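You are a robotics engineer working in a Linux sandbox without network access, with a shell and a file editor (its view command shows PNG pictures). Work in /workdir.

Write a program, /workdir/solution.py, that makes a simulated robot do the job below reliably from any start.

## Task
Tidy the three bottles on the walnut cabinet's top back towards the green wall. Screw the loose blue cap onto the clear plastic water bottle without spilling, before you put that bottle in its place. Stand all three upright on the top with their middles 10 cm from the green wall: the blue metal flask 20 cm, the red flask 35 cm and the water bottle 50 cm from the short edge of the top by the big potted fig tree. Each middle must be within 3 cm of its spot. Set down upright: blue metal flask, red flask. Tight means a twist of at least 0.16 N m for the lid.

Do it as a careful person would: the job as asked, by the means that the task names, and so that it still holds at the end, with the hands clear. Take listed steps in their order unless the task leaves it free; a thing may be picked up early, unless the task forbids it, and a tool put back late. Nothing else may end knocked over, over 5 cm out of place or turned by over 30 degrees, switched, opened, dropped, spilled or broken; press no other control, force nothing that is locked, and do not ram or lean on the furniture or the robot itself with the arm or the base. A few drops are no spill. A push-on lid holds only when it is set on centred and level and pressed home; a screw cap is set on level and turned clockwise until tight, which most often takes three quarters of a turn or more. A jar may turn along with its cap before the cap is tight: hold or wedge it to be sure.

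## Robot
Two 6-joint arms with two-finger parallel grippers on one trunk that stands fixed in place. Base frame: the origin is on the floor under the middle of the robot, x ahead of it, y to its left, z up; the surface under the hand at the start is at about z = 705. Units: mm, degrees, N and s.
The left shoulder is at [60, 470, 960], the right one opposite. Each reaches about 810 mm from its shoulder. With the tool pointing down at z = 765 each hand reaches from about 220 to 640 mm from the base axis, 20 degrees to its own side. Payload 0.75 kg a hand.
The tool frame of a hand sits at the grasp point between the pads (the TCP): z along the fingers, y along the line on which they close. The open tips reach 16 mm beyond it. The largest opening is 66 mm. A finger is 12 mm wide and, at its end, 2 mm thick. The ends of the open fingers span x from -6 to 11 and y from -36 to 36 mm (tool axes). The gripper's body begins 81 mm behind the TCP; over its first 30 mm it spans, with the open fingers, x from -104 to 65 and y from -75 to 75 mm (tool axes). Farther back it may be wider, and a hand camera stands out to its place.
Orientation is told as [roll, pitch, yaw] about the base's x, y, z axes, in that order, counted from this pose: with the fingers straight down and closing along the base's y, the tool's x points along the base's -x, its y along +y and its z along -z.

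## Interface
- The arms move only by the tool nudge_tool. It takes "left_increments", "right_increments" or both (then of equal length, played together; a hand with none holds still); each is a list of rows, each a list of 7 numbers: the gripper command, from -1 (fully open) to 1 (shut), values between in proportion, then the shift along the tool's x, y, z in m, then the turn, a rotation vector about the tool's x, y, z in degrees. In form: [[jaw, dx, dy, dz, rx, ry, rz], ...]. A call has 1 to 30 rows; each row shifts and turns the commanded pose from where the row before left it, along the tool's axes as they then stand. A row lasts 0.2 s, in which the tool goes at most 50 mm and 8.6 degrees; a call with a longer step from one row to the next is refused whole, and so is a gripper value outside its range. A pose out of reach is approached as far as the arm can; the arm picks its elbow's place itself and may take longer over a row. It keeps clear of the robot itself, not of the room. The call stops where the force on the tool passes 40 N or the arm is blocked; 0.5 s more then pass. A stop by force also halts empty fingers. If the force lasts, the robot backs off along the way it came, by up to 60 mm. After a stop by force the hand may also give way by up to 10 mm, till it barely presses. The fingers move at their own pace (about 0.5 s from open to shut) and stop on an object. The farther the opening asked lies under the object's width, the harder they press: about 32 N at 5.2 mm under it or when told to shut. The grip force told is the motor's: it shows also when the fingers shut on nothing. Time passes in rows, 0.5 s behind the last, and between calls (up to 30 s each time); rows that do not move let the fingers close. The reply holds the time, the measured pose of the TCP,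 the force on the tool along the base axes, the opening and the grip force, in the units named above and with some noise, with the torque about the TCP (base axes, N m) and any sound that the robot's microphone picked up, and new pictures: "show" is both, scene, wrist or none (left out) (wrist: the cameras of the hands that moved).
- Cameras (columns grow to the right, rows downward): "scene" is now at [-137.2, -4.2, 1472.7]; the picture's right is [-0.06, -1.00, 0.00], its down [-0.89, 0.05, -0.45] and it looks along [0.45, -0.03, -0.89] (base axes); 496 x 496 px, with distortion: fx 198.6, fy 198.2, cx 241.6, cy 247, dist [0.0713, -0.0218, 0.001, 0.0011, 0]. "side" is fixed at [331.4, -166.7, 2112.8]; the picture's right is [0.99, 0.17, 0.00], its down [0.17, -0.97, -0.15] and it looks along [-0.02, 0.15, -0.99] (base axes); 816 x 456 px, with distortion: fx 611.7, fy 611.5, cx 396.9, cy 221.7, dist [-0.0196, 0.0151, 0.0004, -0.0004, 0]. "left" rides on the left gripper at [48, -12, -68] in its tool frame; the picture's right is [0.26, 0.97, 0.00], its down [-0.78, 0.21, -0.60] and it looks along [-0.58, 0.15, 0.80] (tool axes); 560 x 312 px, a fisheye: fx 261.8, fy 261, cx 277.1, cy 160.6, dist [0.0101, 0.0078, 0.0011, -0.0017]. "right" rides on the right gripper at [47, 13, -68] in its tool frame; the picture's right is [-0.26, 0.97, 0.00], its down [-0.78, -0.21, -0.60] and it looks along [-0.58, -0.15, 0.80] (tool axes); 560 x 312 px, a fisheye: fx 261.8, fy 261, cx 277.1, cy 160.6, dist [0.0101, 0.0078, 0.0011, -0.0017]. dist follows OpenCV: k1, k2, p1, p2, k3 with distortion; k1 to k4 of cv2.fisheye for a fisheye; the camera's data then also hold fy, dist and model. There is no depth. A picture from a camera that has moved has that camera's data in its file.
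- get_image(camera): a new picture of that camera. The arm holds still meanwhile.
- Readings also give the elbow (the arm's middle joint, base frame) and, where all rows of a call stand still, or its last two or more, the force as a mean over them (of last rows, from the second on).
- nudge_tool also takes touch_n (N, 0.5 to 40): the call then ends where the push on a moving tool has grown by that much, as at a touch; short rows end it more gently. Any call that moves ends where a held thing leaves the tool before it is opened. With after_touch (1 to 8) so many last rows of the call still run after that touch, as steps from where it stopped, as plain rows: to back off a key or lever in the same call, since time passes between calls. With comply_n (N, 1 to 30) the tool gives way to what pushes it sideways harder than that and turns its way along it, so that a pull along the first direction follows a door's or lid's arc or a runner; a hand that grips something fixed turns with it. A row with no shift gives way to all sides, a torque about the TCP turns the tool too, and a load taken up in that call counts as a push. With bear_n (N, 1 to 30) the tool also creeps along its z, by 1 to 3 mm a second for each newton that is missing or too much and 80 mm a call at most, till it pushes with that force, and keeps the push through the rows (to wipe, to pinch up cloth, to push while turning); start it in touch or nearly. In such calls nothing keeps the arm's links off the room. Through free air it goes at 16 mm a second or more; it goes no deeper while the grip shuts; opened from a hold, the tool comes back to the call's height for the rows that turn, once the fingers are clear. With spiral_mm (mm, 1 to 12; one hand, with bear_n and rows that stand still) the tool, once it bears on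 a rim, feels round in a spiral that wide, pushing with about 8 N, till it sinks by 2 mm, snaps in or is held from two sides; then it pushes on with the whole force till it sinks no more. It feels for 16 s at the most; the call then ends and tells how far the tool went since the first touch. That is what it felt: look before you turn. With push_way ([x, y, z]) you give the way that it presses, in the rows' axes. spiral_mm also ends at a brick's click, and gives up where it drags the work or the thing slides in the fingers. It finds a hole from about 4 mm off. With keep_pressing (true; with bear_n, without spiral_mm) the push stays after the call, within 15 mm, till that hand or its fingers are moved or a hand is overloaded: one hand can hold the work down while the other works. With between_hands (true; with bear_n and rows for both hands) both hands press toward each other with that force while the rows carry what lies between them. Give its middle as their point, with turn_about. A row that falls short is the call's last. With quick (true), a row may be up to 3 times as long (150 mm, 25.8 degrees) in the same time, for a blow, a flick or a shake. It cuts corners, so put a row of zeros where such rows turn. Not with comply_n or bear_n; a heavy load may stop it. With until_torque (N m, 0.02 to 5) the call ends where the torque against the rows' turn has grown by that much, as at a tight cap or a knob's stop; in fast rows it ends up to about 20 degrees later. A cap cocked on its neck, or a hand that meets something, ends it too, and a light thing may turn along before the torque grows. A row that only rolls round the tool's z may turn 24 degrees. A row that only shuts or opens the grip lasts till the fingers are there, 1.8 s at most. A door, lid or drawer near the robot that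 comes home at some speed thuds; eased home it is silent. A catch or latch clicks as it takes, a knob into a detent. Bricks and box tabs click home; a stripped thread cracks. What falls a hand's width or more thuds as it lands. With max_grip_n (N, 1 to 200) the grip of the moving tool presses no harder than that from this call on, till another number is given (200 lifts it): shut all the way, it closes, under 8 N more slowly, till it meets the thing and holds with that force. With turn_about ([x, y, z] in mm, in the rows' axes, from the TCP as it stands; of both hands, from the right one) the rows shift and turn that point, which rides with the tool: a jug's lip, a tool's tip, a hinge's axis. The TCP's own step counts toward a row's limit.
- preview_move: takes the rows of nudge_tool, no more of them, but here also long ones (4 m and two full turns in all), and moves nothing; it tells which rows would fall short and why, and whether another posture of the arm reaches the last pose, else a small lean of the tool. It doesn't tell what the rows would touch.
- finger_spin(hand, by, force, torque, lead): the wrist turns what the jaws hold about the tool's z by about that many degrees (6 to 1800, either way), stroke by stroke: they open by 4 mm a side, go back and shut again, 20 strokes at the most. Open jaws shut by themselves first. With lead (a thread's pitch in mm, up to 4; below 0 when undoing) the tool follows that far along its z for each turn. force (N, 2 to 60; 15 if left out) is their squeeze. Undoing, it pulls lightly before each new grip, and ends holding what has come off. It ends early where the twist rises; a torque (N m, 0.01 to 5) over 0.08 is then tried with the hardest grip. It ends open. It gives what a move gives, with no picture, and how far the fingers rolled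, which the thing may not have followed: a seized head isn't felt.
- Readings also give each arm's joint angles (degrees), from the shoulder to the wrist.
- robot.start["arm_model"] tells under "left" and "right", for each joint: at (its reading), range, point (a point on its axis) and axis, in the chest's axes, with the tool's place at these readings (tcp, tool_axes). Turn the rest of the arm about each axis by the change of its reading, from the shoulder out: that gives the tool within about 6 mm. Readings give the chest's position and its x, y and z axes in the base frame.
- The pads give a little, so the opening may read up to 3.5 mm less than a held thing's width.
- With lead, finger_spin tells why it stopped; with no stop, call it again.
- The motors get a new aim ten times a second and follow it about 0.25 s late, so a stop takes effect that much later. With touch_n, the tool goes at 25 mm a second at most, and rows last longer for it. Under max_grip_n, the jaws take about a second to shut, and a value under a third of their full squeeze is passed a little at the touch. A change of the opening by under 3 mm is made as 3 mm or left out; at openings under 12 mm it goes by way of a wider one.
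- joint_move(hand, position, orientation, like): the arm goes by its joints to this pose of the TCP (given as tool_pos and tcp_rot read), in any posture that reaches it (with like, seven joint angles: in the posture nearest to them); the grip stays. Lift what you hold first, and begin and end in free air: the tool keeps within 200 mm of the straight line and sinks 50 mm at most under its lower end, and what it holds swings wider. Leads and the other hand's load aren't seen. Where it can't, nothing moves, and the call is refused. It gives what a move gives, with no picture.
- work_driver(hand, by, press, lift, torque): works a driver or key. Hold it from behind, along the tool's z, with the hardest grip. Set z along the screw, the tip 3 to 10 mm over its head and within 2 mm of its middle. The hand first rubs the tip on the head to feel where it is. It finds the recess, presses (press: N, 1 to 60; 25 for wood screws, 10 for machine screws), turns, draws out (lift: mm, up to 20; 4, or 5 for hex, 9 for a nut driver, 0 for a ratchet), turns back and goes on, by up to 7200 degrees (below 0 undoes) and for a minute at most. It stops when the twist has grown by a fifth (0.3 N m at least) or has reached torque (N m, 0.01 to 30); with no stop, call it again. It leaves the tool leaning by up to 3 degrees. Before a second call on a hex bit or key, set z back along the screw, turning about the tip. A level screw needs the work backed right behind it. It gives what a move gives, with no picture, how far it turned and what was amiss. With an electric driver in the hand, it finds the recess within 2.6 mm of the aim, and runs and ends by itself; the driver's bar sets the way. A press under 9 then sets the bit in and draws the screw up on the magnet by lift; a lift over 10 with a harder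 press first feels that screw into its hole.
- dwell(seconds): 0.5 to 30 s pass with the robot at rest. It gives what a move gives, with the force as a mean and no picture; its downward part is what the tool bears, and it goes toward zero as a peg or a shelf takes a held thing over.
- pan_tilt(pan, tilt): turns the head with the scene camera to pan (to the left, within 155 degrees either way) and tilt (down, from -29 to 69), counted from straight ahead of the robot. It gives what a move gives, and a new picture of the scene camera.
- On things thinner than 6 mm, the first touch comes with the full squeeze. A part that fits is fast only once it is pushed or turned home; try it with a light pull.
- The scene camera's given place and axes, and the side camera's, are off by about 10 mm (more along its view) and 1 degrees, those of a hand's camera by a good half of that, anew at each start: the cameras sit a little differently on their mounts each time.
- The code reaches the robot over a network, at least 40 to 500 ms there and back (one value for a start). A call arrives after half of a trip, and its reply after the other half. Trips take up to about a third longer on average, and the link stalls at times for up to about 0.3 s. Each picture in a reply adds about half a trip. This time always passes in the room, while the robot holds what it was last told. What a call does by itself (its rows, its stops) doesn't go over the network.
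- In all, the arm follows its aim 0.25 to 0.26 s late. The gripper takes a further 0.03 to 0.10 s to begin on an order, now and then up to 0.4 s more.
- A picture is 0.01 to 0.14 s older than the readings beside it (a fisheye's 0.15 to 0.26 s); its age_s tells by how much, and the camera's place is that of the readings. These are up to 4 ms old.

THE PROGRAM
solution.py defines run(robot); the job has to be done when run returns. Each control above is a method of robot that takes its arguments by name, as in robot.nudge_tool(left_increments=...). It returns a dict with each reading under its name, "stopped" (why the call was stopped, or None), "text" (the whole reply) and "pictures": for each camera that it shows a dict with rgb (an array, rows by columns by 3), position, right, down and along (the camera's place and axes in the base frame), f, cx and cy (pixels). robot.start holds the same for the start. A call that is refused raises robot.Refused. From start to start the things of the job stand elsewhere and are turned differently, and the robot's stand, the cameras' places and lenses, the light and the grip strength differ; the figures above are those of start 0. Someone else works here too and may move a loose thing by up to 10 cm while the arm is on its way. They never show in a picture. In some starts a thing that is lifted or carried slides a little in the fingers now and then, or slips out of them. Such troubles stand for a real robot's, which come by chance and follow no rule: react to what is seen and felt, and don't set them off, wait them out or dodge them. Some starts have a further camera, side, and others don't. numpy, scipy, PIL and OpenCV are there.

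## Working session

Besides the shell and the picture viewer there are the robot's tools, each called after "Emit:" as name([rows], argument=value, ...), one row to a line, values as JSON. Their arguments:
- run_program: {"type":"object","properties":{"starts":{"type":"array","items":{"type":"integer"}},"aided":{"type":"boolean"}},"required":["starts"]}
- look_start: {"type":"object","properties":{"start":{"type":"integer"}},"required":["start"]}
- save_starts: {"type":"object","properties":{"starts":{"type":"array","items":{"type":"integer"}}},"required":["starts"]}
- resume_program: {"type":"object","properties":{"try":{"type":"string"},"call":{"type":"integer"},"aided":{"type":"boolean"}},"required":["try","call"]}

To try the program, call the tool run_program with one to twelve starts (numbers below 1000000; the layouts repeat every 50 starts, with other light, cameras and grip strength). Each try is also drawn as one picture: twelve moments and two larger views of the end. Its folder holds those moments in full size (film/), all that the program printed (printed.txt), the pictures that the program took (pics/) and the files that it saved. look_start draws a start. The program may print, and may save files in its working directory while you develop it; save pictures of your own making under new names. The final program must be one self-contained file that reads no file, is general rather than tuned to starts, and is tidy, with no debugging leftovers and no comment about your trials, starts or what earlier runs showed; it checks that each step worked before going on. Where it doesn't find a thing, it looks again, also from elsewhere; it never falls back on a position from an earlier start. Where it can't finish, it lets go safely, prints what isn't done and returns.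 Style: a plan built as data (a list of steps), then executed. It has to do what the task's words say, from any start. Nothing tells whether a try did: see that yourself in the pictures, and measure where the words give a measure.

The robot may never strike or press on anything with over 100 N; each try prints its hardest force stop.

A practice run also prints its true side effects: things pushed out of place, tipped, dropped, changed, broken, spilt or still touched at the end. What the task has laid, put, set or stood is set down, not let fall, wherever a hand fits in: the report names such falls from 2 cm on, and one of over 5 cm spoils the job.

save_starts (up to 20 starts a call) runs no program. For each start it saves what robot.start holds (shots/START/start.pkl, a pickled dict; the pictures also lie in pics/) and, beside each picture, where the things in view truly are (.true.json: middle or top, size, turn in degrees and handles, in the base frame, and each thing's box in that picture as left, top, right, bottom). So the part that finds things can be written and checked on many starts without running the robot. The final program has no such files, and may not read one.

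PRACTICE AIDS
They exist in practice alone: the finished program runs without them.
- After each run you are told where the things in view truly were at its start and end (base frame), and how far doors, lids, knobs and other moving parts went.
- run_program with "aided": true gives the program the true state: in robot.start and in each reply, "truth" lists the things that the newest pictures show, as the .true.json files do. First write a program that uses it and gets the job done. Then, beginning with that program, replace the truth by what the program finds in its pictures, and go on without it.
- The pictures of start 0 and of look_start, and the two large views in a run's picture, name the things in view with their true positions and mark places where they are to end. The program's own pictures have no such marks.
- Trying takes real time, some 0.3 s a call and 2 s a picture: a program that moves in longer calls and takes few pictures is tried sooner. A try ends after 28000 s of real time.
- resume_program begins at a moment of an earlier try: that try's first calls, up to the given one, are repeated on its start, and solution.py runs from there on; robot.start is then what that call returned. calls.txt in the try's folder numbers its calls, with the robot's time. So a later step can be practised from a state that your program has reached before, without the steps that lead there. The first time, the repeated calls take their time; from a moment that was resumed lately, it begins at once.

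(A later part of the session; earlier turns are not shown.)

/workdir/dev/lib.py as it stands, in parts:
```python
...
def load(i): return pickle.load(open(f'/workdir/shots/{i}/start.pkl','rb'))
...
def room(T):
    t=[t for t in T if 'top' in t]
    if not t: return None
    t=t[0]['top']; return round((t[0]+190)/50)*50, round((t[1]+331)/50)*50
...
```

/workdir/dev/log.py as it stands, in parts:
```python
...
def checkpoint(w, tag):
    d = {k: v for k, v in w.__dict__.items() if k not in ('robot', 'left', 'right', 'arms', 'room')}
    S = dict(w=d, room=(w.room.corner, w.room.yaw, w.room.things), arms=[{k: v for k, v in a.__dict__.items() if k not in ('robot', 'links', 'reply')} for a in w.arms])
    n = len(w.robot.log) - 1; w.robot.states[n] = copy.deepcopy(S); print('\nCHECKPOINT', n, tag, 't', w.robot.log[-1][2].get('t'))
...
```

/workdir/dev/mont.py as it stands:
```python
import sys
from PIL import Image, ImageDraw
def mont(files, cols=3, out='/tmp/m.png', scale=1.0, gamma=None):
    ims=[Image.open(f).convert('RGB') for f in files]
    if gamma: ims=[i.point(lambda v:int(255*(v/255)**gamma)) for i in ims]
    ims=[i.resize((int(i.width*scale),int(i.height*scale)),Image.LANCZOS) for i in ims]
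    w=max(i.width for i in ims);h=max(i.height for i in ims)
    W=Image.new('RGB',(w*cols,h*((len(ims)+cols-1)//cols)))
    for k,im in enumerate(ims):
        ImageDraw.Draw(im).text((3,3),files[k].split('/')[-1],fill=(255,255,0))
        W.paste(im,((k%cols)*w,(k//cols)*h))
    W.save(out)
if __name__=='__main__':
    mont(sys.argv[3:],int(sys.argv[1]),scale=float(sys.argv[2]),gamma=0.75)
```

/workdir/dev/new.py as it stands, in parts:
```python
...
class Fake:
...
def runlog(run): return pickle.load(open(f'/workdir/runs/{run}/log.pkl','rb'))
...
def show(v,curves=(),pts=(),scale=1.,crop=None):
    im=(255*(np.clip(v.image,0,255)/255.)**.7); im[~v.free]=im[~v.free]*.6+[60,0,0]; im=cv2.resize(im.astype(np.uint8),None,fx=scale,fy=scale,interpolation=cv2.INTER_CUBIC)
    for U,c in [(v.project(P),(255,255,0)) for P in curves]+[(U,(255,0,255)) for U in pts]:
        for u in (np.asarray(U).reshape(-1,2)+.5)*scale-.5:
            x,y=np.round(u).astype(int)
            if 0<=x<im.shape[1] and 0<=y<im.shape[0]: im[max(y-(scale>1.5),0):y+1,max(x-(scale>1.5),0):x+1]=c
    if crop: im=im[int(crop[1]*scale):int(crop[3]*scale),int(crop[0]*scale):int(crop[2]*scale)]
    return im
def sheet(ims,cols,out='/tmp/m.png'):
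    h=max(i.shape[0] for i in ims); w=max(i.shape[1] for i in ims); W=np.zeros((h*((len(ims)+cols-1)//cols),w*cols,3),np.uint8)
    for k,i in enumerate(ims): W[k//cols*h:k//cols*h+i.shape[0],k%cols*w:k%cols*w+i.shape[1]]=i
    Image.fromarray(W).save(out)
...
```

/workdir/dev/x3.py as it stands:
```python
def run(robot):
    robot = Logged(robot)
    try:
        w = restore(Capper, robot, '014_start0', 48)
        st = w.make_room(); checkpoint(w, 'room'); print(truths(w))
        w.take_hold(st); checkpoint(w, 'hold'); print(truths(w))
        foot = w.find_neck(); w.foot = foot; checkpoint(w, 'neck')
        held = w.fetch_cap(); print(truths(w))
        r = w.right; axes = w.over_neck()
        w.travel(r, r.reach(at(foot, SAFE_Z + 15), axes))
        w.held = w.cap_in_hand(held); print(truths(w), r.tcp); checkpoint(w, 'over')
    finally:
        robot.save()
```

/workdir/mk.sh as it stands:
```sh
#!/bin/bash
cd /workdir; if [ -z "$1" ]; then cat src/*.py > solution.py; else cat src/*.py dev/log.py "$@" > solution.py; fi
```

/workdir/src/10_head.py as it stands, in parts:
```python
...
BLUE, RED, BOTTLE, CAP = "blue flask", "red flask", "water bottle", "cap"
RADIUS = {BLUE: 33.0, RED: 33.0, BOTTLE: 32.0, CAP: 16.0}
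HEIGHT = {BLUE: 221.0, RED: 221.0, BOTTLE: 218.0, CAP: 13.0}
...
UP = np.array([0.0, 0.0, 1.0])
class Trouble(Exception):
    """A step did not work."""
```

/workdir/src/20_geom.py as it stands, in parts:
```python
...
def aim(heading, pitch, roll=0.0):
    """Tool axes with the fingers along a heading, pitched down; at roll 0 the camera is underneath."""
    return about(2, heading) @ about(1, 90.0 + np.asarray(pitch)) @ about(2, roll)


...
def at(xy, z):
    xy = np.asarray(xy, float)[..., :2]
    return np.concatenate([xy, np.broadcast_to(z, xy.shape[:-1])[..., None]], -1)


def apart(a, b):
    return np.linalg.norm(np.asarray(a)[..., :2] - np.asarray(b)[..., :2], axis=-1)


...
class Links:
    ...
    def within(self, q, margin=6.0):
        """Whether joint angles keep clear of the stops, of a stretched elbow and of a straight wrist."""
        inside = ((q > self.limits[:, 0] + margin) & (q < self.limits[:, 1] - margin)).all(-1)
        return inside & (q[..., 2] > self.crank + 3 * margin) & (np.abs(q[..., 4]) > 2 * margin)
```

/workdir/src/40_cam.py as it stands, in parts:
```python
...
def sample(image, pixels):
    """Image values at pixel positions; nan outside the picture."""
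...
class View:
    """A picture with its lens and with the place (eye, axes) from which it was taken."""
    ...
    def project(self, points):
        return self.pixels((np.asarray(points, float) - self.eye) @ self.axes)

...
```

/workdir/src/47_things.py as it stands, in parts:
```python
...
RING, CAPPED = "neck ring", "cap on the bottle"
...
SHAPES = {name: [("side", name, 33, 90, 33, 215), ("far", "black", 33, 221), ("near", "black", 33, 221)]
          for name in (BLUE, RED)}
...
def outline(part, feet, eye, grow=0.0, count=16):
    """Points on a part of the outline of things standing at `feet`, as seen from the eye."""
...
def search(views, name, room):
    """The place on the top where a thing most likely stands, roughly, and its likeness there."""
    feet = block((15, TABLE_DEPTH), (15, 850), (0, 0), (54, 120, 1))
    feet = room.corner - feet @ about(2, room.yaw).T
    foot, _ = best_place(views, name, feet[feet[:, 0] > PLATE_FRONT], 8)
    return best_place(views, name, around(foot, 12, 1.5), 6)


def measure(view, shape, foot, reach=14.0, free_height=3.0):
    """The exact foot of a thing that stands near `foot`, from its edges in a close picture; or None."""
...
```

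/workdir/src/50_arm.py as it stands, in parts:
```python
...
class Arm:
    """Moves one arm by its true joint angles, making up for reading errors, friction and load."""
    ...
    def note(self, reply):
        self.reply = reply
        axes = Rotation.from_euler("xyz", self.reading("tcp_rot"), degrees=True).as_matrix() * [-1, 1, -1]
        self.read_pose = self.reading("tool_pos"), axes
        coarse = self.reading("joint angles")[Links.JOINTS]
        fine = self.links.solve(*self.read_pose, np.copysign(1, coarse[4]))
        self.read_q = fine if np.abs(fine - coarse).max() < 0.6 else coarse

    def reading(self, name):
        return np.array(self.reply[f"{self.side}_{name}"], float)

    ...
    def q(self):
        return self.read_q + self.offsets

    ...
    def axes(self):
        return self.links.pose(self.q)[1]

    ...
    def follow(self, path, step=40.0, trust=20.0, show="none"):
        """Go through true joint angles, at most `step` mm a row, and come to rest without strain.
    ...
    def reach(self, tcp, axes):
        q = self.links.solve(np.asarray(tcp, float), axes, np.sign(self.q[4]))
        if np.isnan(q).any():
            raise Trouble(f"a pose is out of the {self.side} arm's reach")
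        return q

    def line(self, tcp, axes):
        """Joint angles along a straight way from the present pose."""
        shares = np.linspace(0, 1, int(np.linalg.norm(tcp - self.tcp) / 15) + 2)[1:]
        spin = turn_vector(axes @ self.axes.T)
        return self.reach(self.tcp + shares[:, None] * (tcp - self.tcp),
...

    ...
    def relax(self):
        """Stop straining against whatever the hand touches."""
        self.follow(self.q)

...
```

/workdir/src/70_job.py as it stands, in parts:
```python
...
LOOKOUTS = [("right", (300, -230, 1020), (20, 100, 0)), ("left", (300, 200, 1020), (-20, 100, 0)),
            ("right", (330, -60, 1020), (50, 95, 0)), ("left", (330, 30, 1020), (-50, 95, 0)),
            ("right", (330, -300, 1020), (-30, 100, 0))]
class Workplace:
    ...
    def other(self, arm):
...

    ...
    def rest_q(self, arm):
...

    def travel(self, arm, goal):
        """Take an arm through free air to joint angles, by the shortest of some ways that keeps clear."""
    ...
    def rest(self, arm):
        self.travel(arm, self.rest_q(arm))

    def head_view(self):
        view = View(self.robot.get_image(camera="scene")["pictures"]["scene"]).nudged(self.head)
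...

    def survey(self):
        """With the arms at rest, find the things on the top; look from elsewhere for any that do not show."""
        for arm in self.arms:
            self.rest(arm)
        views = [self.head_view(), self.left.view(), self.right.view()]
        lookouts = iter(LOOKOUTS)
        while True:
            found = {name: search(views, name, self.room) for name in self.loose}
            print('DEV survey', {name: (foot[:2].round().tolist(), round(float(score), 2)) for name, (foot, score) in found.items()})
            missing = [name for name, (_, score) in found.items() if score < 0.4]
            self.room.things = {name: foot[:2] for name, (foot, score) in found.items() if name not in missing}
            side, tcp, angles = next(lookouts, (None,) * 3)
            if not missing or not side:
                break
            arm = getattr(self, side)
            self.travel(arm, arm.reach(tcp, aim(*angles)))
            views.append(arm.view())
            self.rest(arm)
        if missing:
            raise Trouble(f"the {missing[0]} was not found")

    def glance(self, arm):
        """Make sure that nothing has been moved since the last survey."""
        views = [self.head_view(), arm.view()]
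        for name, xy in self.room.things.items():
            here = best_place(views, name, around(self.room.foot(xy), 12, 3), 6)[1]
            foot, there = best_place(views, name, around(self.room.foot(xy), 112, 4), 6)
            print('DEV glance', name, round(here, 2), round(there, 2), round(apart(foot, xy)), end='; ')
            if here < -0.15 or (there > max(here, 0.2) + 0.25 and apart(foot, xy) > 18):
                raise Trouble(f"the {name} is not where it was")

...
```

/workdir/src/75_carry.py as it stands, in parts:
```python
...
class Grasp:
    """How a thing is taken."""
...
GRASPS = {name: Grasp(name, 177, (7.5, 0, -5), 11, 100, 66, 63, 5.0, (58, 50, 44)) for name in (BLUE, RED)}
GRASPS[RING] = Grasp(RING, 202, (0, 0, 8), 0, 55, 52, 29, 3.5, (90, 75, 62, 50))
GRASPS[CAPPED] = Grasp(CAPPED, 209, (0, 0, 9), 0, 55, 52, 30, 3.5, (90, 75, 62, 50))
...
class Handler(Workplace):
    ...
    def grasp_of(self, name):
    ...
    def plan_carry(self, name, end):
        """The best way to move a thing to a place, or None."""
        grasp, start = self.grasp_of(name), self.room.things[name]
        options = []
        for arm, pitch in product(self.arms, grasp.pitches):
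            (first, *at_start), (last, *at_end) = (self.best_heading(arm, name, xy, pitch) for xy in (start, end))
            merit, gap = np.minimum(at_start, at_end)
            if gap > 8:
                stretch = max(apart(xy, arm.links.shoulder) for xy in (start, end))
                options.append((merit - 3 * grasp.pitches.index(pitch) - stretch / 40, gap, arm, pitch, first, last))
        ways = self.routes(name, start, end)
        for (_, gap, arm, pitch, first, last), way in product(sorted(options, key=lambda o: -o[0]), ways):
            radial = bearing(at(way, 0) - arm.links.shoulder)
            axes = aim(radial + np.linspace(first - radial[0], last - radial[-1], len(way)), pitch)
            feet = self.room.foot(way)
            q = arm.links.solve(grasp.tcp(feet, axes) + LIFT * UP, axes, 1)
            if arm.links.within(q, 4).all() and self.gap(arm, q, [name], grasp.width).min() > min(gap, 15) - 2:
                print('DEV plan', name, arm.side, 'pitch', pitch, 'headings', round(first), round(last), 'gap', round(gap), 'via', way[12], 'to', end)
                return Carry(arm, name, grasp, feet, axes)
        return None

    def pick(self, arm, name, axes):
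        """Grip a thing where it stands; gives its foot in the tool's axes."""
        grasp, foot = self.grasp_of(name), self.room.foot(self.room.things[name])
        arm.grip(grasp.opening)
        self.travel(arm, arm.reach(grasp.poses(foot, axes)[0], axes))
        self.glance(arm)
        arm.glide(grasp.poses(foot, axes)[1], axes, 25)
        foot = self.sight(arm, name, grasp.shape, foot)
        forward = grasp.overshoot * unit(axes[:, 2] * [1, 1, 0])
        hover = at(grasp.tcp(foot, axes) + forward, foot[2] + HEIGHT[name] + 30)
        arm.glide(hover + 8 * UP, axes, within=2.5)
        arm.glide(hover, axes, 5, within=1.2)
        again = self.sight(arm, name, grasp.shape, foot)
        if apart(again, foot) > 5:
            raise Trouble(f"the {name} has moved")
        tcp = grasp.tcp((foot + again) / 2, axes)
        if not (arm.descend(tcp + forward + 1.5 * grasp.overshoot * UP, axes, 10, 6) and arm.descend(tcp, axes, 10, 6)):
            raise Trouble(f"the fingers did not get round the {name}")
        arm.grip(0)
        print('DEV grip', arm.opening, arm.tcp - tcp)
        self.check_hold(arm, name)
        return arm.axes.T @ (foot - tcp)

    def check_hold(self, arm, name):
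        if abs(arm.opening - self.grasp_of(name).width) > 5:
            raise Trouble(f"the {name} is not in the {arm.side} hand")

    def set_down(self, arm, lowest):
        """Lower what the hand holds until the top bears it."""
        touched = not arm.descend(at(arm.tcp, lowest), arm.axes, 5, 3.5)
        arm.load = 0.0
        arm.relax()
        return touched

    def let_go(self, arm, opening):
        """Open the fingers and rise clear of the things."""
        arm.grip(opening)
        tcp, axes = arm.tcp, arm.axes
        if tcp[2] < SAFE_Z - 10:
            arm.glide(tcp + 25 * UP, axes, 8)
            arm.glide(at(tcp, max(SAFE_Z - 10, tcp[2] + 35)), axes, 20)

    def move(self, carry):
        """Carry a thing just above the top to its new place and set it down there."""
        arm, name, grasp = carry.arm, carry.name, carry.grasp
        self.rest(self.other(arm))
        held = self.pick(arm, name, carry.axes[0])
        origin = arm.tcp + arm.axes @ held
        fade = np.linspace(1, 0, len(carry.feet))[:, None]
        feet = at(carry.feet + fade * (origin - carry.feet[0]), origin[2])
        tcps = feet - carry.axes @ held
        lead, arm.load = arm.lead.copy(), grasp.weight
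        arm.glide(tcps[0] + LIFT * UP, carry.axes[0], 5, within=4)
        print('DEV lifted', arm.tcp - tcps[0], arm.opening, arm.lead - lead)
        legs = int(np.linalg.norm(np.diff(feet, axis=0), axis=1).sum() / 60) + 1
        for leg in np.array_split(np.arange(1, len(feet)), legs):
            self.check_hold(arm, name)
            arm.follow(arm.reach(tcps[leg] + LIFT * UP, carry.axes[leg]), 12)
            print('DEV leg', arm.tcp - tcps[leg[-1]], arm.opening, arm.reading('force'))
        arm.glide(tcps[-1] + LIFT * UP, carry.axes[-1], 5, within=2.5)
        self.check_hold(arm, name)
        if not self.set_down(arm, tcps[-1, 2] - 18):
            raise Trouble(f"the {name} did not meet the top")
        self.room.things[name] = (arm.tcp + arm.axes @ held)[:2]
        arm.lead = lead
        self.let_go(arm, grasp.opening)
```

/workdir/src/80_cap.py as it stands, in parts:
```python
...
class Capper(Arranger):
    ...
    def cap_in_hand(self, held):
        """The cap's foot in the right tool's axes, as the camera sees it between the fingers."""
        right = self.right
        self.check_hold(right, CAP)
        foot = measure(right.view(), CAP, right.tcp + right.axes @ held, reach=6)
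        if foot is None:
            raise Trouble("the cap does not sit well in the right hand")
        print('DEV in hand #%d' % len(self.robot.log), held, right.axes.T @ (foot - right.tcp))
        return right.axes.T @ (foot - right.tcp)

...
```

View /tmp/m.png

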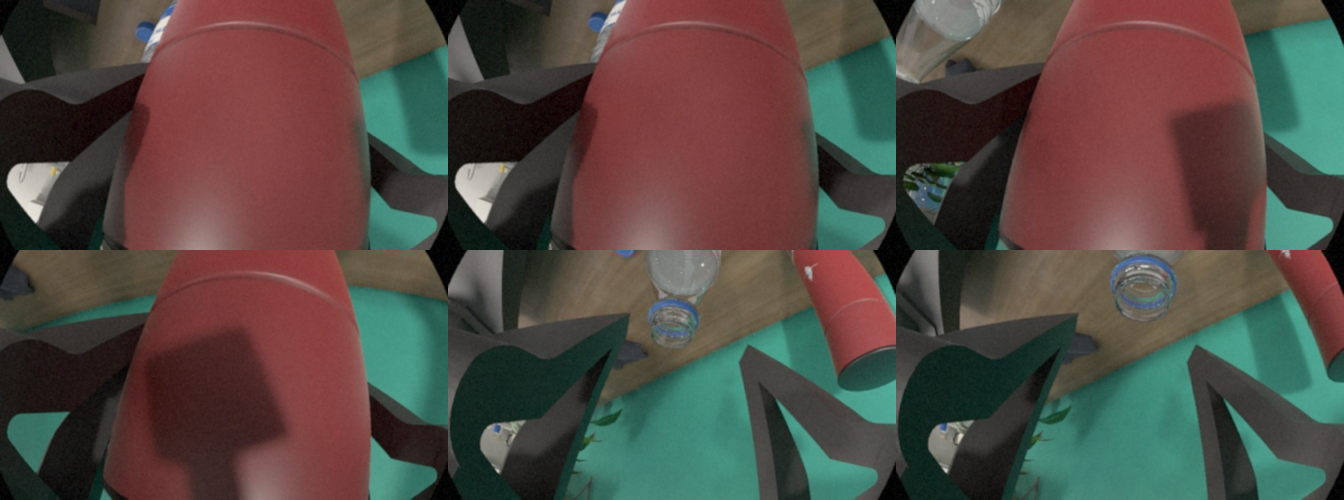

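```bash
cd /workdir; python3 - <<'E'
p='src/20_geom.py'; s=open(p).read()
s=s.replace("return inside & (q[..., 2] > self.crank + 3 * margin) & (np.abs(q[..., 4]) > 2 * margin)","return inside & (q[..., 2] > self.crank + 40 + margin) & (np.abs(q[..., 4]) > 2 * margin)")
open(p,'w').write(s)
p='src/75_carry.py'; s=open(p).read()
old=s[s.index('    def check_hold('):s.index('    def set_down(')]
new='''    def check_hold(self, arm, name, held):
        """Make sure that a thing is still in the hand and, if it is a flask, has not slid down."""
        if abs(arm.opening - self.grasp_of(name).width) > 5:
            raise Trouble(f"the {name} is not in the {arm.side} hand")
        if name in (BLUE, RED):
            view = arm.view()
            mark = outline(("near", name, RADIUS[name], HEIGHT[name] - 12), arm.tcp + arm.axes @ held, view.eye)
            coloured = sample(view.colours[name].astype(np.float32), view.project(mark[3:-3]))
            print('DEV mark #%d' % (len(self.robot.log) - 1), coloured)
            if np.mean(coloured < 0.5) > 0.75:
                raise Trouble(f"the {name} has slid in the {arm.side} hand")

'''
s=s.replace(old,new)
s=s.replace('''        self.check_hold(arm, name)
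        return arm.axes.T @ (foot - tcp)''','''        held = arm.axes.T @ (foot - arm.tcp)
        self.check_hold(arm, name, held)
        return held''')
s=s.replace("self.check_hold(arm, name)\n","self.check_hold(arm, name, held)\n").replace(".sum() / 60) + 1",".sum() / 35) + 1").replace("stretch / 40","stretch / 25")
s=s.replace("GRASPS[RING] = Grasp(RING, 202, (0, 0, 8), 0, 55, 52, 29,","GRASPS[RING] = Grasp(RING, 202, (0, 0, 8), 0, 55, 52, 27,")
open(p,'w').write(s)
p='src/80_cap.py'; s=open(p).read()
s=s.replace("self.check_hold(right, CAP)","self.check_hold(right, CAP, held)")
open(p,'w').write(s)
E
./mk.sh dev/x3.py
```

```text
(no output)
```

Emit:
resume_program(try="014_start0", call=48, aided=true)

```text
start 0: the program crashed; ended at 183 s after 61 calls; force stops 0; side effects: none; picture: runs/017_start0/film.png
truly, at the start (base frame, mm): vacuum flask middle [388.0, 123.0, 806.0], turned 4.0 degrees; narrow walnut top top [410.0, 69.0, 705.0], turned -90.0 degrees; vacuum flask middle [342.0, -34.0, 806.0], turned 63.0 degrees; water bottle middle [340.0, -124.0, 811.0], turned -90.0 degrees; flask cap middle [388.0, 123.0, 906.0], turned 4.0 degrees; flask cap middle [342.0, -34.0, 906.0], turned 63.0 degrees; lid middle [300.0, -222.0, 711.0], turned -90.0 degrees; dark cloth middle [404.0, -503.0, 721.0], its own corners [[384.0, -483.0, 706.0], [333.0, -540.0, 721.0], [461.0, -610.0, 706.0], [463.0, -463.0, 706.0]], 37% lying open
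truly, at the end (base frame, mm): vacuum flask middle [388.0, 123.0, 806.0], turned 4.0 degrees; narrow walnut top top [410.0, 69.0, 705.0], turned -90.0 degrees; vacuum flask middle [456.0, -9.0, 806.0], turned 106.0 degrees; water bottle middle [344.0, -124.0, 811.0], turned -89.0 degrees; flask cap middle [456.0, -9.0, 906.0], turned 106.0 degrees; lid middle [300.0, -222.0, 711.0], turned -90.0 degrees; flask cap middle [388.0, 123.0, 906.0], turned 4.0 degrees; dark cloth middle [404.0, -503.0, 721.0], its own corners [[384.0, -483.0, 706.0], [333.0, -540.0, 721.0], [461.0, -610.0, 706.0], [463.0, -463.0, 706.0]], 37% lying open
4 [-0.4  0.2  0.2]
DEV mark #73 [1. 1. 1. 1. 1. 1. 1. 1. 1. 0.]
DEV lifted [ 0.9 -1.9 17.8] 61.4 [[-0.  -0.   0.1 -0.3  0.   0. ]
 [-0.   0.   0.   0.   0.9 -0.2]]
DEV mark #76 [1. 1. 1. 1. 1. 1. 1. 1. 1. 0.]
DEV leg [ 1.7 -0.9 20.4] 61.4 [-3.1  5.3 -2.9]
DEV mark #78 [0. 0. 1. 1. 1. 1. 1. 1. 1. 1.]
DEV leg [ 2.6 -0.3 18.2] 61.4 [  9.5 -11.4   0.3]
DEV mark #80 [1. 1. 1. 1. 1. 1. 1. 1. 1. 1.]
DEV leg [ 1.4  2.  15.4] 61.4 [-6.4  8.2 -5.5]
DEV mark #82 [0.7 1.  1.  1.  1.  1.  1.  1.  1.  1. ]
DEV leg [ 0.9  0.5 17.1] 61.4 [-8.8 12.5 -5.5]
DEV mark #85 [1. 1. 1. 1. 1. 1. 1. 1. 1. 1.]
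DEV   down [473.7 -11.1 894.6] [ 1.7 -1.   4.3] [ 3.  -5.  -2.1]
DEV plan water bottle left pitch 50 headings -64 -61 gap 45 via [ 357.5 -102.1] to [367. -87.]
DEV station [367. -87.] -57 ['water bottle'] -0.1
DEV glance blue flask 0.22 0.22 22; DEV glance red flask 0.4 0.37 4; DEV glance water bottle 1.41 1.41 0; DEV glance cap 0.7 0.66 4; DEV measure neck ring 0.61 59 65 [0.71, 1.01, 0.87]; DEV sight #98 water bottle [ 350.2 -125.2  705.2]
DEV measure neck ring 0.63 38 47 [0.4, 0.44, 0.55]; DEV sight #103 water bottle [ 349.4 -124.   704.6]
DEV   down [ 347.7 -119.9  942.9] [-0.4  0.4 -0.6] [-3.4  3.2 -4. ]
DEV   down [ 347.6 -120.   932.9] [-0.1  0.3  0.8] [-4.   7.7 -4. ]
DEV   down [ 347.6 -120.   923. ] [ 0.4 -0.2 -0.5] [-1.7  4.1 -3.9]
DEV   down [ 347.5 -120.   913.1] [-0.1  0.8 -0.3] [ 0.   1.5 -2.1]
DEV   down [ 347.5 -120.   913.1] [0.6 0.1 1.2] [-5.9 11.1 -2.8]
DEV grip 25.2 [0.5 0.1 1.2]
Traceback (most recent call last):
  File "solution.py", line 1357, in run
    st = w.make_room(); checkpoint(w, 'room'); print(truths(w))
  File "solution.py", line 1242, in make_room
    self.move(carry)
    ~~~~~~~~~^^^^^^^
  File "solution.py", line 1122, in move
    arm.glide(tcps[0] + LIFT * UP, carry.axes[0], 5, within=4)
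    ~~~~~~~~~^^^^^^^^^^^^^^^^^^^^^^^^^^^^^^^^^^^^^^^^^^^^^^^^^
  File "solution.py", line 689, in glide
    self.follow(self.line(tcp, axes), step)
    ~~~~~~~~~~~^^^^^^^^^^^^^^^^^^^^^^^^^^^^
  File "solution.py", line 667, in follow
    raise Trouble(f"the {self.side} arm was stopped: {stopped}")
<run_path>.Trouble: the left arm was stopped: stopped in row 7 (left hand): the held thing left the tool; the commanded pose is now the measured one
```

```bash
cd /workdir; python3 - <<'E'
exec(open('/workdir/dev/new.py').read())
L=runlog('017_start0')
for n in list(range(84,90))+list(range(len(L)-4,len(L))):
    nm,k,r=L[n]
    if 'left_force' in r: print(n,r['t'],len(k.get('left_increments',[])),r['left_tool_pos'],r['left_tcp_rot'],r['left_force'],r['left_opening'],r['left_finger_force'],r['left_joint angles'],(r['stopped'] or '')[:30])
print(L[-1][2]['text'].split('\n')[-3:])
print(np.array(L[-1][1]['left_increments'])*[1,1000,1000,1000,1,1,1])
E
ls runs/017_start0/film; python3 dev/mont.py 2 1.2 runs/017_start0/film/*end* 2>&1 | tail -1
```

```text
84 144.3 4 [469.6, -10.1, 895.4] [0.7, -30.9, -25.9] [-3.9, 5.9, -7.0] 61.4 32.0 [54.1, 43.1, 0.0, 60.7, -19.3, 50.4, 37.4] 
85 145.1 1 [469.6, -10.1, 895.5] [0.7, -31.0, -25.9] [0.9, -2.1, -4.1] 61.4 32.1 [54.1, 43.1, 0.0, 60.6, -19.3, 50.4, 37.4] 
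86 146.7 5 [471.3, -11.1, 894.9] [0.6, -31.6, -26.0] [3.0, -5.0, -2.1] 61.4 32.4 [54.1, 43.2, 0.0, 60.8, -19.7, 49.5, 37.6] 
87 148.1 4 [467.7, -9.9, 889.1] [0.1, -30.4, -25.6] [-6.0, 8.8, -3.5] 61.4 31.8 [54.1, 43.2, 0.0, 61.5, -18.6, 49.6, 37.4] 
88 150.3 4 [467.4, -9.9, 888.8] [0.0, -30.4, -25.5] [1.2, -3.0, 0.2] 65.9 0.0 [54.1, 43.2, 0.0, 61.6, -18.5, 49.5, 37.4] 
89 152.3 7 [466.9, -10.6, 908.5] [0.0, -30.0, -25.6] [8.2, -11.0, -0.5] 65.9 0.1 [54.1, 42.4, 0.0, 59.1, -17.3, 53.0, 35.8] 
106 177.4 5 [343.2, -118.2, 908.4] [-0.3, -38.9, -64.1] [0.0, 1.5, -2.1] 52.2 0.0 [64.2, 40.5, 0.0, 66.1, 0.4, 34.6, -0.3] 
107 178.8 4 [343.9, -118.9, 909.9] [-0.4, -38.8, -64.0] [-5.9, 11.1, -2.8] 52.2 0.0 [64.2, 40.7, 0.0, 65.4, 0.4, 35.1, -0.3] 
108 180.4 4 [343.8, -118.9, 909.9] [-0.3, -38.8, -64.2] [1.7, -4.2, 0.3] 25.2 31.8 [64.2, 40.7, 0.0, 65.4, 0.5, 35.1, -0.4] 
109 183.0 7 [347.5, -121.1, 937.0] [0.1, -40.5, -64.4] [1.9, -2.3, 1.1] 0.0 23.4 [64.0, 39.0, 0.0, 63.8, 0.3, 36.7, -0.5] stopped in row 7 (left hand): 
['chest axes: [[1.0, 0.0, 0.0], [0.0, 1.0, 0.0], [0.0, 0.0, 1.0]]', 'head pan, tilt: [0.0, 48.0]', 'stopped in row 7 (left hand): the held thing left the tool; the commanded pose is now the measured one']
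[[  1.  -21.9   2.3 -18.6  -0.1  -3.1  -0. ]
 [  1.   -2.4   0.2  -2.9  -0.    0.   -0. ]
 [  1.   -2.4   0.2  -2.9  -0.    0.   -0. ]
 [  1.   -2.4   0.2  -2.9  -0.    0.   -0. ]
 [  1.   -2.4   0.2  -2.9  -0.    0.   -0. ]
 [  1.    0.    0.    0.    0.    0.    0. ]
 [  1.   12.6  -2.   12.2   0.1   1.5   0.1]]
00_90s.png
01_98s.png
02_104s.png
03_110s.png
04_117s.png
05_123s.png
06_138s.png
07_147s.png
08_156s.png
09_160s.png
10_180s.png
11_183s.png
FileNotFoundError: [Errno 2] No such file or directory: 'runs/017_start0/film/*end*'
```

```bash
cd /workdir; python3 - <<'E'
p='src/75_carry.py'; s=open(p).read()
old=s[s.index('    def set_down('):s.index('    def let_go(')]
new='''    def set_down(self, arm, height):
        """Lower what the hand holds, which should land with the TCP at `height`, until the top bears it."""
        axes, tcp, landed = arm.axes, arm.tcp, False
        for depth in np.arange(height - 6, height - 31, -5):
            before = arm.tcp[2]
            arm.follow(arm.line(at(tcp, depth), axes), 4, trust=0)
            print('DEV   set', depth - height, arm.tcp - at(tcp, height), arm.reading('force'))
            landed = before - arm.tcp[2] < 2 and arm.tcp[2] - depth > 6
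            if landed:
                break
        arm.load = 0.0
        arm.relax()
        return landed

'''
s=s.replace(old,new).replace("self.set_down(arm, tcps[-1, 2] - 18)","self.set_down(arm, tcps[-1, 2])")
s=s.replace("""        self.rest(self.other(arm))
        held = self.pick""","""        held = self.pick""")
open(p,'w').write(s)
p='src/78_room.py'; s=open(p).read()
s=s.replace("""            self.move(carry)
        raise Trouble("there is no room""","""            self.move(carry)
            self.survey()
        raise Trouble("there is no room""")
open(p,'w').write(s)
p='src/70_job.py'; s=open(p).read()
s=s.replace("""        self.travel(arm, self.rest_q(arm))

    def head_view""","""        if np.abs(arm.q - self.rest_q(arm)).max() > 4:
            self.travel(arm, self.rest_q(arm))

    def head_view""")
old=s[s.index('    def survey(self):'):s.index('    def glance(')]
new='''    def survey(self):
        """With the arms at rest, find the things on the top; look from elsewhere for any that do not show."""
        for arm in self.arms:
            self.rest(arm)
        views, known = [self.head_view(), self.left.view(), self.right.view()], self.room.things
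        lookouts = iter(LOOKOUTS)
        while True:
            found = {name: search(views, name, self.room) for name in self.loose}
            print('DEV survey', {name: (foot[:2].round().tolist(), round(float(score), 2)) for name, (foot, score) in found.items()})
            missing = [name for name, (_, score) in found.items() if score < 0.4]
            self.room.things = {name: known[name] if name in known and apart(known[name], foot) < 12 else foot[:2]
                                for name, (foot, score) in found.items() if name not in missing}
            side, tcp, angles = next(lookouts, (None,) * 3)
            if not missing or not side:
                break
            arm = getattr(self, side)
            self.travel(arm, arm.reach(tcp, aim(*angles)))
            views.append(arm.view())
            self.rest(arm)
        if missing:
            raise Trouble(f"the {missing[0]} was not found")

'''
s=s.replace(old,new); open(p,'w').write(s)
E
cat >> dev/log.py <<'E'
def _wrap(cls, name):
    old = getattr(cls, name)
    def new(s, *a, **k):
        r = old(s, *a, **k); checkpoint(s, name); return r
    setattr(cls, name, new)
_wrap(Workplace, 'survey')
E
./mk.sh dev/x3.py
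```

```text
(no output)
```

Emit:
resume_program(try="014_start0", call=48, aided=true)

```text
start 0: the program ran to its end; ended at 287 s after 122 calls; force stops 0; side effects: water bottle is still touched; water bottle/cap is still touched; picture: runs/018_start0/film.png
truly, at the start (base frame, mm): vacuum flask middle [388.0, 123.0, 806.0], turned 4.0 degrees; narrow walnut top top [410.0, 69.0, 705.0], turned -90.0 degrees; vacuum flask middle [342.0, -34.0, 806.0], turned 63.0 degrees; water bottle middle [340.0, -124.0, 811.0], turned -90.0 degrees; flask cap middle [388.0, 123.0, 906.0], turned 4.0 degrees; flask cap middle [342.0, -34.0, 906.0], turned 63.0 degrees; lid middle [300.0, -222.0, 711.0], turned -90.0 degrees; dark cloth middle [404.0, -503.0, 721.0], its own corners [[384.0, -483.0, 706.0], [333.0, -540.0, 721.0], [461.0, -610.0, 706.0], [463.0, -463.0, 706.0]], 37% lying open
truly, at the end (base frame, mm): vacuum flask middle [388.0, 123.0, 806.0], turned 4.0 degrees; narrow walnut top top [410.0, 69.0, 705.0], turned -90.0 degrees; vacuum flask middle [463.0, -15.0, 806.0], turned 100.0 degrees; water bottle middle [364.0, -88.0, 812.0], turned -89.0 degrees; lid middle [366.0, -88.0, 968.0], turned 89.0 degrees; flask cap middle [463.0, -15.0, 906.0], turned 100.0 degrees; flask cap middle [388.0, 123.0, 906.0], turned 4.0 degrees; dark cloth middle [404.0, -503.0, 721.0], its own corners [[384.0, -483.0, 706.0], [333.0, -540.0, 721.0], [461.0, -610.0, 706.0], [463.0, -463.0, 706.0]], 37% lying open
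0, 123.0, 806.0], 4.0, 0), ('vacuum flask', [463.0, -15.0, 806.0], 100.0, 0), ('water bottle', [364.0, -88.0, 811.0], -89.0, 0), ('lid', [300.0, -222.0, 711.0], -90.0, 0)]
DEV glance blue flask 0.0 0.0 112; DEV glance red flask 0.0 0.06 78; DEV glance water bottle 1.17 1.16 6; DEV glance cap 0.7 0.66 4; DEV side 2081 29.5; DEV side foot #131 [369.9 -84.2 704.5] [375.2 -77.9]
DEV   down [373.3 -80.1 925.4] [ 0.7 -0.6  2.5] [ 0.9 -1.5 -2.2]
DEV   down [372.6 -80.9 913. ] [-0.2 -0.7  1.3] [ 1.3 -5.6 -2.7]
DEV   down [371.9 -81.8 900.5] [ 0.9  1.3 -0.6] [ 2.2 -1.1 -2.7]
DEV   down [371.3 -82.6 888. ] [-1.1 -1.9 -0.1] [ 1.  -4.  -3.7]
DEV   down [370.6 -83.4 875.5] [-0.5 -0.1  0.1] [-3.3  3.4 -2.1]
DEV   down [369.9 -84.2 863. ] [1.4 1.  0.2] [-2.4  7.7 -0.8]
DEV hold 50.7 [ 0.3 -0.1 -0.3] [ 1.3 -3.5  0.4]

CHECKPOINT 142 hold t 238.3
[('vacuum flask', [388.0, 123.0, 806.0], 4.0, 0), ('vacuum flask', [463.0, -15.0, 806.0], 100.0, 0), ('water bottle', [364.0, -88.0, 812.0], -89.0, 0), ('lid', [300.0, -222.0, 711.0], -90.0, 0)]
DEV measure neck ring 0.48 58 61 [0.3, 0.2, 1.11]; DEV sight #146 water bottle [368.5 -85.5 706. ]
DEV measure neck ring 0.5 55 62 [0.21, 0.15, 0.64]; DEV sight #148 water bottle [368.6 -85.9 708.3]

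CHECKPOINT 148 neck t 248.9
DEV glance blue flask 0.63 0.62 0; DEV glance red flask 0.64 0.61 6; DEV glance water bottle 0.5 0.48 8; DEV glance cap 1.61 1.59 0; DEV measure cap 1.0 80 80 [0.24, 0.14, 0.67]; DEV sight #155 cap [ 307.  -219.9  702.7]
DEV measure cap 1.0 80 80 [0.19, 0.12, 0.39]; DEV sight #159 cap [ 307.1 -220.3  703.5]
DEV   down [ 306.6 -220.5  737.8] [-0.5 -0.1  0.4] [ 3.6  2.4 -5.6]
DEV   down [ 306.8 -220.3  729.9] [-0.4 -0.5  0.6] [-2.8 -5.4 -2.7]
DEV   down [ 307.  -220.1  722.1] [0.7 0.3 0.5] [-2.  -2.2 -3.1]
DEV   down [ 307.  -220.1  722.1] [0.8 0.7 0.6] [-0.3  1.1 -5.9]
DEV grip 30.3 [0.9 0.8 0.7]
DEV measure cap 0.94 66 66 [0.16, 0.12, 0.26]; DEV in hand #166 [ 1.2 -0.3 20.2] [ 0.9 -0.5 18.3]
[('vacuum flask', [388.0, 123.0, 806.0], 4.0, 0), ('vacuum flask', [463.0, -15.0, 806.0], 100.0, 0), ('water bottle', [364.0, -88.0, 812.0], -89.0, 0), ('lid', [302.0, -219.0, 974.0], -90.0, 2)]
DEV measure cap 0.79 54 61 [0.19, 0.14, 0.32]; DEV in hand #170 [ 1.2 -0.3 20.2] [ 0.5 -0.9 18.6]
[('vacuum flask', [388.0, 123.0, 806.0], 4.0, 0), ('vacuum flask', [463.0, -15.0, 806.0], 100.0, 0), ('water bottle', [364.0, -88.0, 812.0], -89.0, 0), ('lid', [366.0, -88.0, 968.0], 89.0, 1)] [370.  -85.5 979. ]

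CHECKPOINT 170 over t None
```

```bash
cd /workdir; cut -c1-220 runs/018_start0/printed.txt | grep -v "DEV   down\|mark" | head -48; python3 - <<'E'
exec(open('/workdir/dev/new.py').read())
L=runlog('018_start0'); ims=[]
for n,h in ((131,'left'),(148,'right'),(159,'right'),(170,'right')):
    v=View(L[n][2]['pictures'][h]); ims.append(show(v,scale=1.3))
sheet(ims,2)
E
```

```text
DEV plan red flask left pitch 58 headings -68 -26 gap 32 via [466.7  -6.6] to [466.7  -6.6]
DEV station [367. -87.] -57 ['red flask', 'water bottle'] 0.9
DEV glance blue flask 0.13 0.17 36; DEV glance red flask 1.17 1.11 0; DEV glance water bottle 1.7 1.7 0; DEV glance cap 1.46 1.44 6; DEV measure red flask 0.8 83 89 [0.31, 0.46, 0.31]; DEV sight #55 red flask [349.5 -32.
DEV measure red flask 0.3 44 44 [0.38, 0.33, 0.33]; DEV sight #62 red flask [349.7 -31.7 706.9]
DEV grip 61.4 [-0.9  0.  -0.9]
DEV lifted [ 0.8 -0.  15.4] 61.4 [[ 0.  -0.   0.6 -0.6  0.   0. ]
 [ 0.   0.   0.3  0.   0.5  0. ]]
DEV leg [ 1.2  2.  19.6] 61.4 [-2.5  4.3 -4. ]
DEV leg [ 2.5  0.4 18. ] 61.4 [-9.8 12.  -5.4]
DEV leg [ 0.2 -0.6 14.9] 60.7 [ 4.4 -6.9 -3.2]
DEV leg [ 0.7  0.9 15.3] 60.7 [ 3.5 -5.2 -3. ]
DEV   set -6.0 [ 1.7 -2.3  1. ] [ 0.1  0.1 -1.8]
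DEV   set -11.0 [ 3.5 -3.8  0.7] [ 0.9 -1.  -0.4]
DEV survey {'blue flask': ([392.0, 127.0], 2.07), 'red flask': ([468.0, -10.0], 1.27), 'water bottle': ([347.0, -119.0], 3.32), 'cap': ([307.0, -216.0], 1.61)}

CHECKPOINT 94 survey t 161.5
DEV plan water bottle right pitch 90 headings 51 51 gap 69 via [ 357.5 -102.1] to [367. -87.]
DEV station [367. -87.] -57 ['water bottle'] -0.1
DEV glance blue flask 0.68 0.68 0; DEV glance red flask 1.58 1.56 6; DEV glance water bottle 1.93 1.97 4; DEV glance cap 0.7 0.66 4; DEV measure neck ring 0.47 70 79 [0.2, 0.17, 0.74]; DEV sight #101 water bottle [ 345.7
DEV measure neck ring 0.5 61 69 [0.19, 0.16, 0.61]; DEV sight #104 water bottle [ 344.9 -121.6  711.4]
DEV grip 25.5 [-0.3 -0.3 -0.6]
DEV lifted [ 0.   1.8 13. ] 25.5 [[ 0.  -0.4  0.3  0.   0.   0. ]
 [-0.1  0.   0.   0.  -0.1  0. ]]
DEV leg [-0.7 -0.8 14.9] 25.5 [-6.9 -8.2 -7.1]
DEV leg [ 1.2 -0.9 15. ] 25.5 [ -8.6 -11.2  -8.7]
DEV   set -6.0 [2.5 1.9 0.1] [ 8.7 12.1  4.5]
DEV   set -11.0 [3.5 2.6 0.1] [-0.8 -1.9  1.1]
DEV survey {'blue flask': ([392.0, 127.0], 2.02), 'red flask': ([468.0, -10.0], 1.3), 'water bottle': ([370.0, -82.0], 2.35), 'cap': ([307.0, -216.0], 1.62)}

CHECKPOINT 122 survey t 205.6
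DEV station [375.2 -77.9] -52 [] -0.84

CHECKPOINT 122 room t 205.6
[('vacuum flask', [388.0, 123.0, 806.0], 4.0, 0), ('vacuum flask', [463.0, -15.0, 806.0], 100.0, 0), ('water bottle', [364.0, -88.0, 811.0], -89.0, 0), ('lid', [300.0, -222.0, 711.0], -90.0, 0)]
DEV glance blue flask 0.0 0.0 112; DEV glance red flask 0.0 0.06 78; DEV glance water bottle 1.17 1.16 6; DEV glance cap 0.7 0.66 4; DEV side 2081 29.5; DEV side foot #131 [369.9 -84.2 704.5] [375.2 -77.9]
DEV hold 50.7 [ 0.3 -0.1 -0.3] [ 1.3 -3.5  0.4]

CHECKPOINT 142 hold t 238.3
[('vacuum flask', [388.0, 123.0, 806.0], 4.0, 0), ('vacuum flask', [463.0, -15.0, 806.0], 100.0, 0), ('water bottle', [364.0, -88.0, 812.0], -89.0, 0), ('lid', [300.0, -222.0, 711.0], -90.0, 0)]
DEV measure neck ring 0.48 58 61 [0.3, 0.2, 1.11]; DEV sight #146 water bottle [368.5 -85.5 706. ]
DEV measure neck ring 0.5 55 62 [0.21, 0.15, 0.64]; DEV sight #148 water bottle [368.6 -85.9 708.3]

CHECKPOINT 148 neck t 248.9
DEV glance blue flask 0.63 0.62 0; DEV glance red flask 0.64 0.61 6; DEV glance water bottle 0.5 0.48 8; DEV glance cap 1.61 1.59 0; DEV measure cap 1.0 80 80 [0.24, 0.14, 0.67]; DEV sight #155 cap [ 307.  -219.9  702.7]
DEV measure cap 1.0 80 80 [0.19, 0.12, 0.39]; DEV sight #159 cap [ 307.1 -220.3  703.5]
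DEV grip 30.3 [0.9 0.8 0.7]
DEV measure cap 0.94 66 66 [0.16, 0.12, 0.26]; DEV in hand #166 [ 1.2 -0.3 20.2] [ 0.9 -0.5 18.3]
[('vacuum flask', [388.0, 123.0, 806.0], 4.0, 0), ('vacuum flask', [463.0, -15.0, 806.0], 100.0, 0), ('water bottle', [364.0, -88.0, 812.0], -89.0, 0), ('lid', [302.0, -219.0, 974.0], -90.0, 2)]Traceback (most recent call last):
  File "<stdin>", line 4, in <module>
KeyError: 'left'
```

View /tmp/m.png

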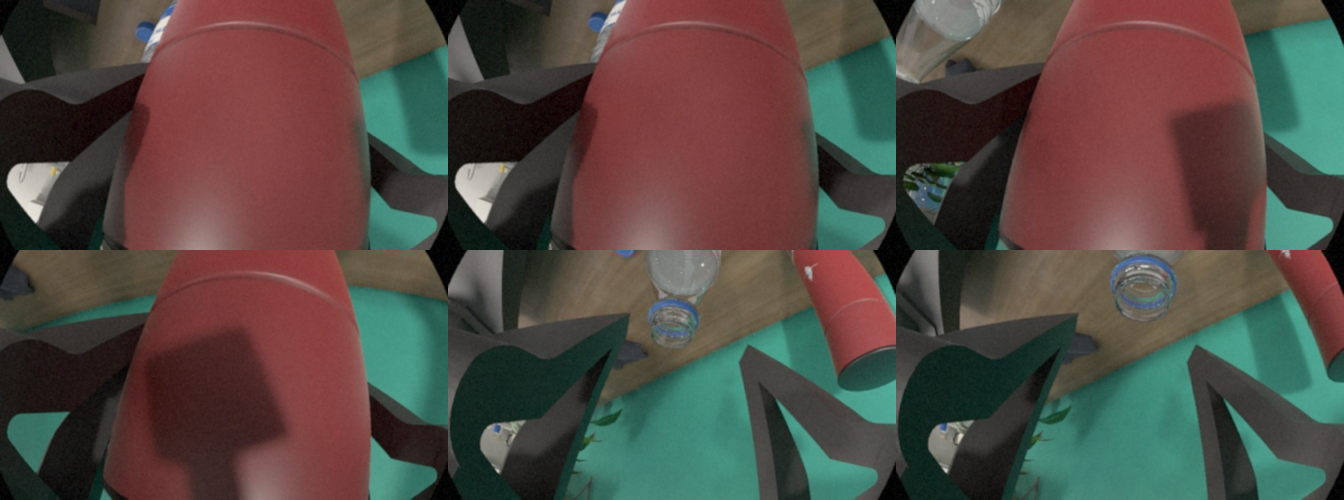

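```bash
cd /workdir; cat >> dev/new.py <<'E'
def armview(run,n,h,ck=None):
    L=run if isinstance(run,list) else runlog(run)
    S=ck or pickle.load(open(f'/workdir/runs/{run}/states.pkl','rb')); S=S[max(S)] if 'arms' not in S else S
    a=Arm(Fake(L[0][2]),h); d=S['arms'][h=='right']; a.offsets,a.mount=d['offsets'],d['mount']; a.note(L[n][2]); return a,a.view()
def crop_at(v,P,curves=(),pts=(),half=70,scale=3.):
    u=v.project(P); x=int(np.clip(u[0]-half,0,560-2*half)); y=int(np.clip(u[1]-half,0,312-2*half)); return show(v,curves,pts,scale,(x,y,x+2*half,y+2*half))
E
python3 - <<'E'
exec(open('/workdir/dev/new.py').read())
ims=[]
for n,shape,foot in ((100,RING,[345.7,-121.6,708]),(103,RING,[344.9,-121.6,711.4]),(145,RING,[368.5,-85.5,706]),(147,RING,[368.6,-85.9,708.3]),(165,CAP,None),(169,CAP,None)):
    a,v=armview('018_start0',n,'right'); foot=np.array(foot) if foot else a.tcp+a.axes@[.7,-.7,18.4]
    f=measure(v,shape,foot); print(f, a.tcp)
    ims.append(crop_at(v,f+UP*(199 if shape==RING else 6),[outline(p,f,v.eye,0,24) for p in SHAPES[shape]],half=75))
sheet(ims,3)
E
```

```text
DEV measure neck ring 0.49 70 79 [0.2, 0.17, 0.72]; [ 345.6 -121.3  709.5] [ 347.9 -118.1  970.5]
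DEV measure neck ring 0.49 61 68 [0.19, 0.16, 0.61]; [ 344.9 -121.7  711.5] [ 346.2 -122.   956.8]
DEV measure neck ring 0.52 56 60 [0.3, 0.19, 1.13]; [368.5 -85.5 706.3] [371.4 -84.  983. ]
DEV measure neck ring 0.5 55 61 [0.21, 0.15, 0.64]; [368.7 -85.9 708.6] [368.6 -84.6 947.8]
DEV measure cap 0.95 66 66 [0.16, 0.12, 0.26]; [ 310.1 -216.9  724.4] [ 310.5 -216.4  742.8]
DEV measure cap 0.69 52 62 [0.19, 0.14, 0.32]; [370.1 -84.7 960.5] [370.  -85.5 979. ]
```

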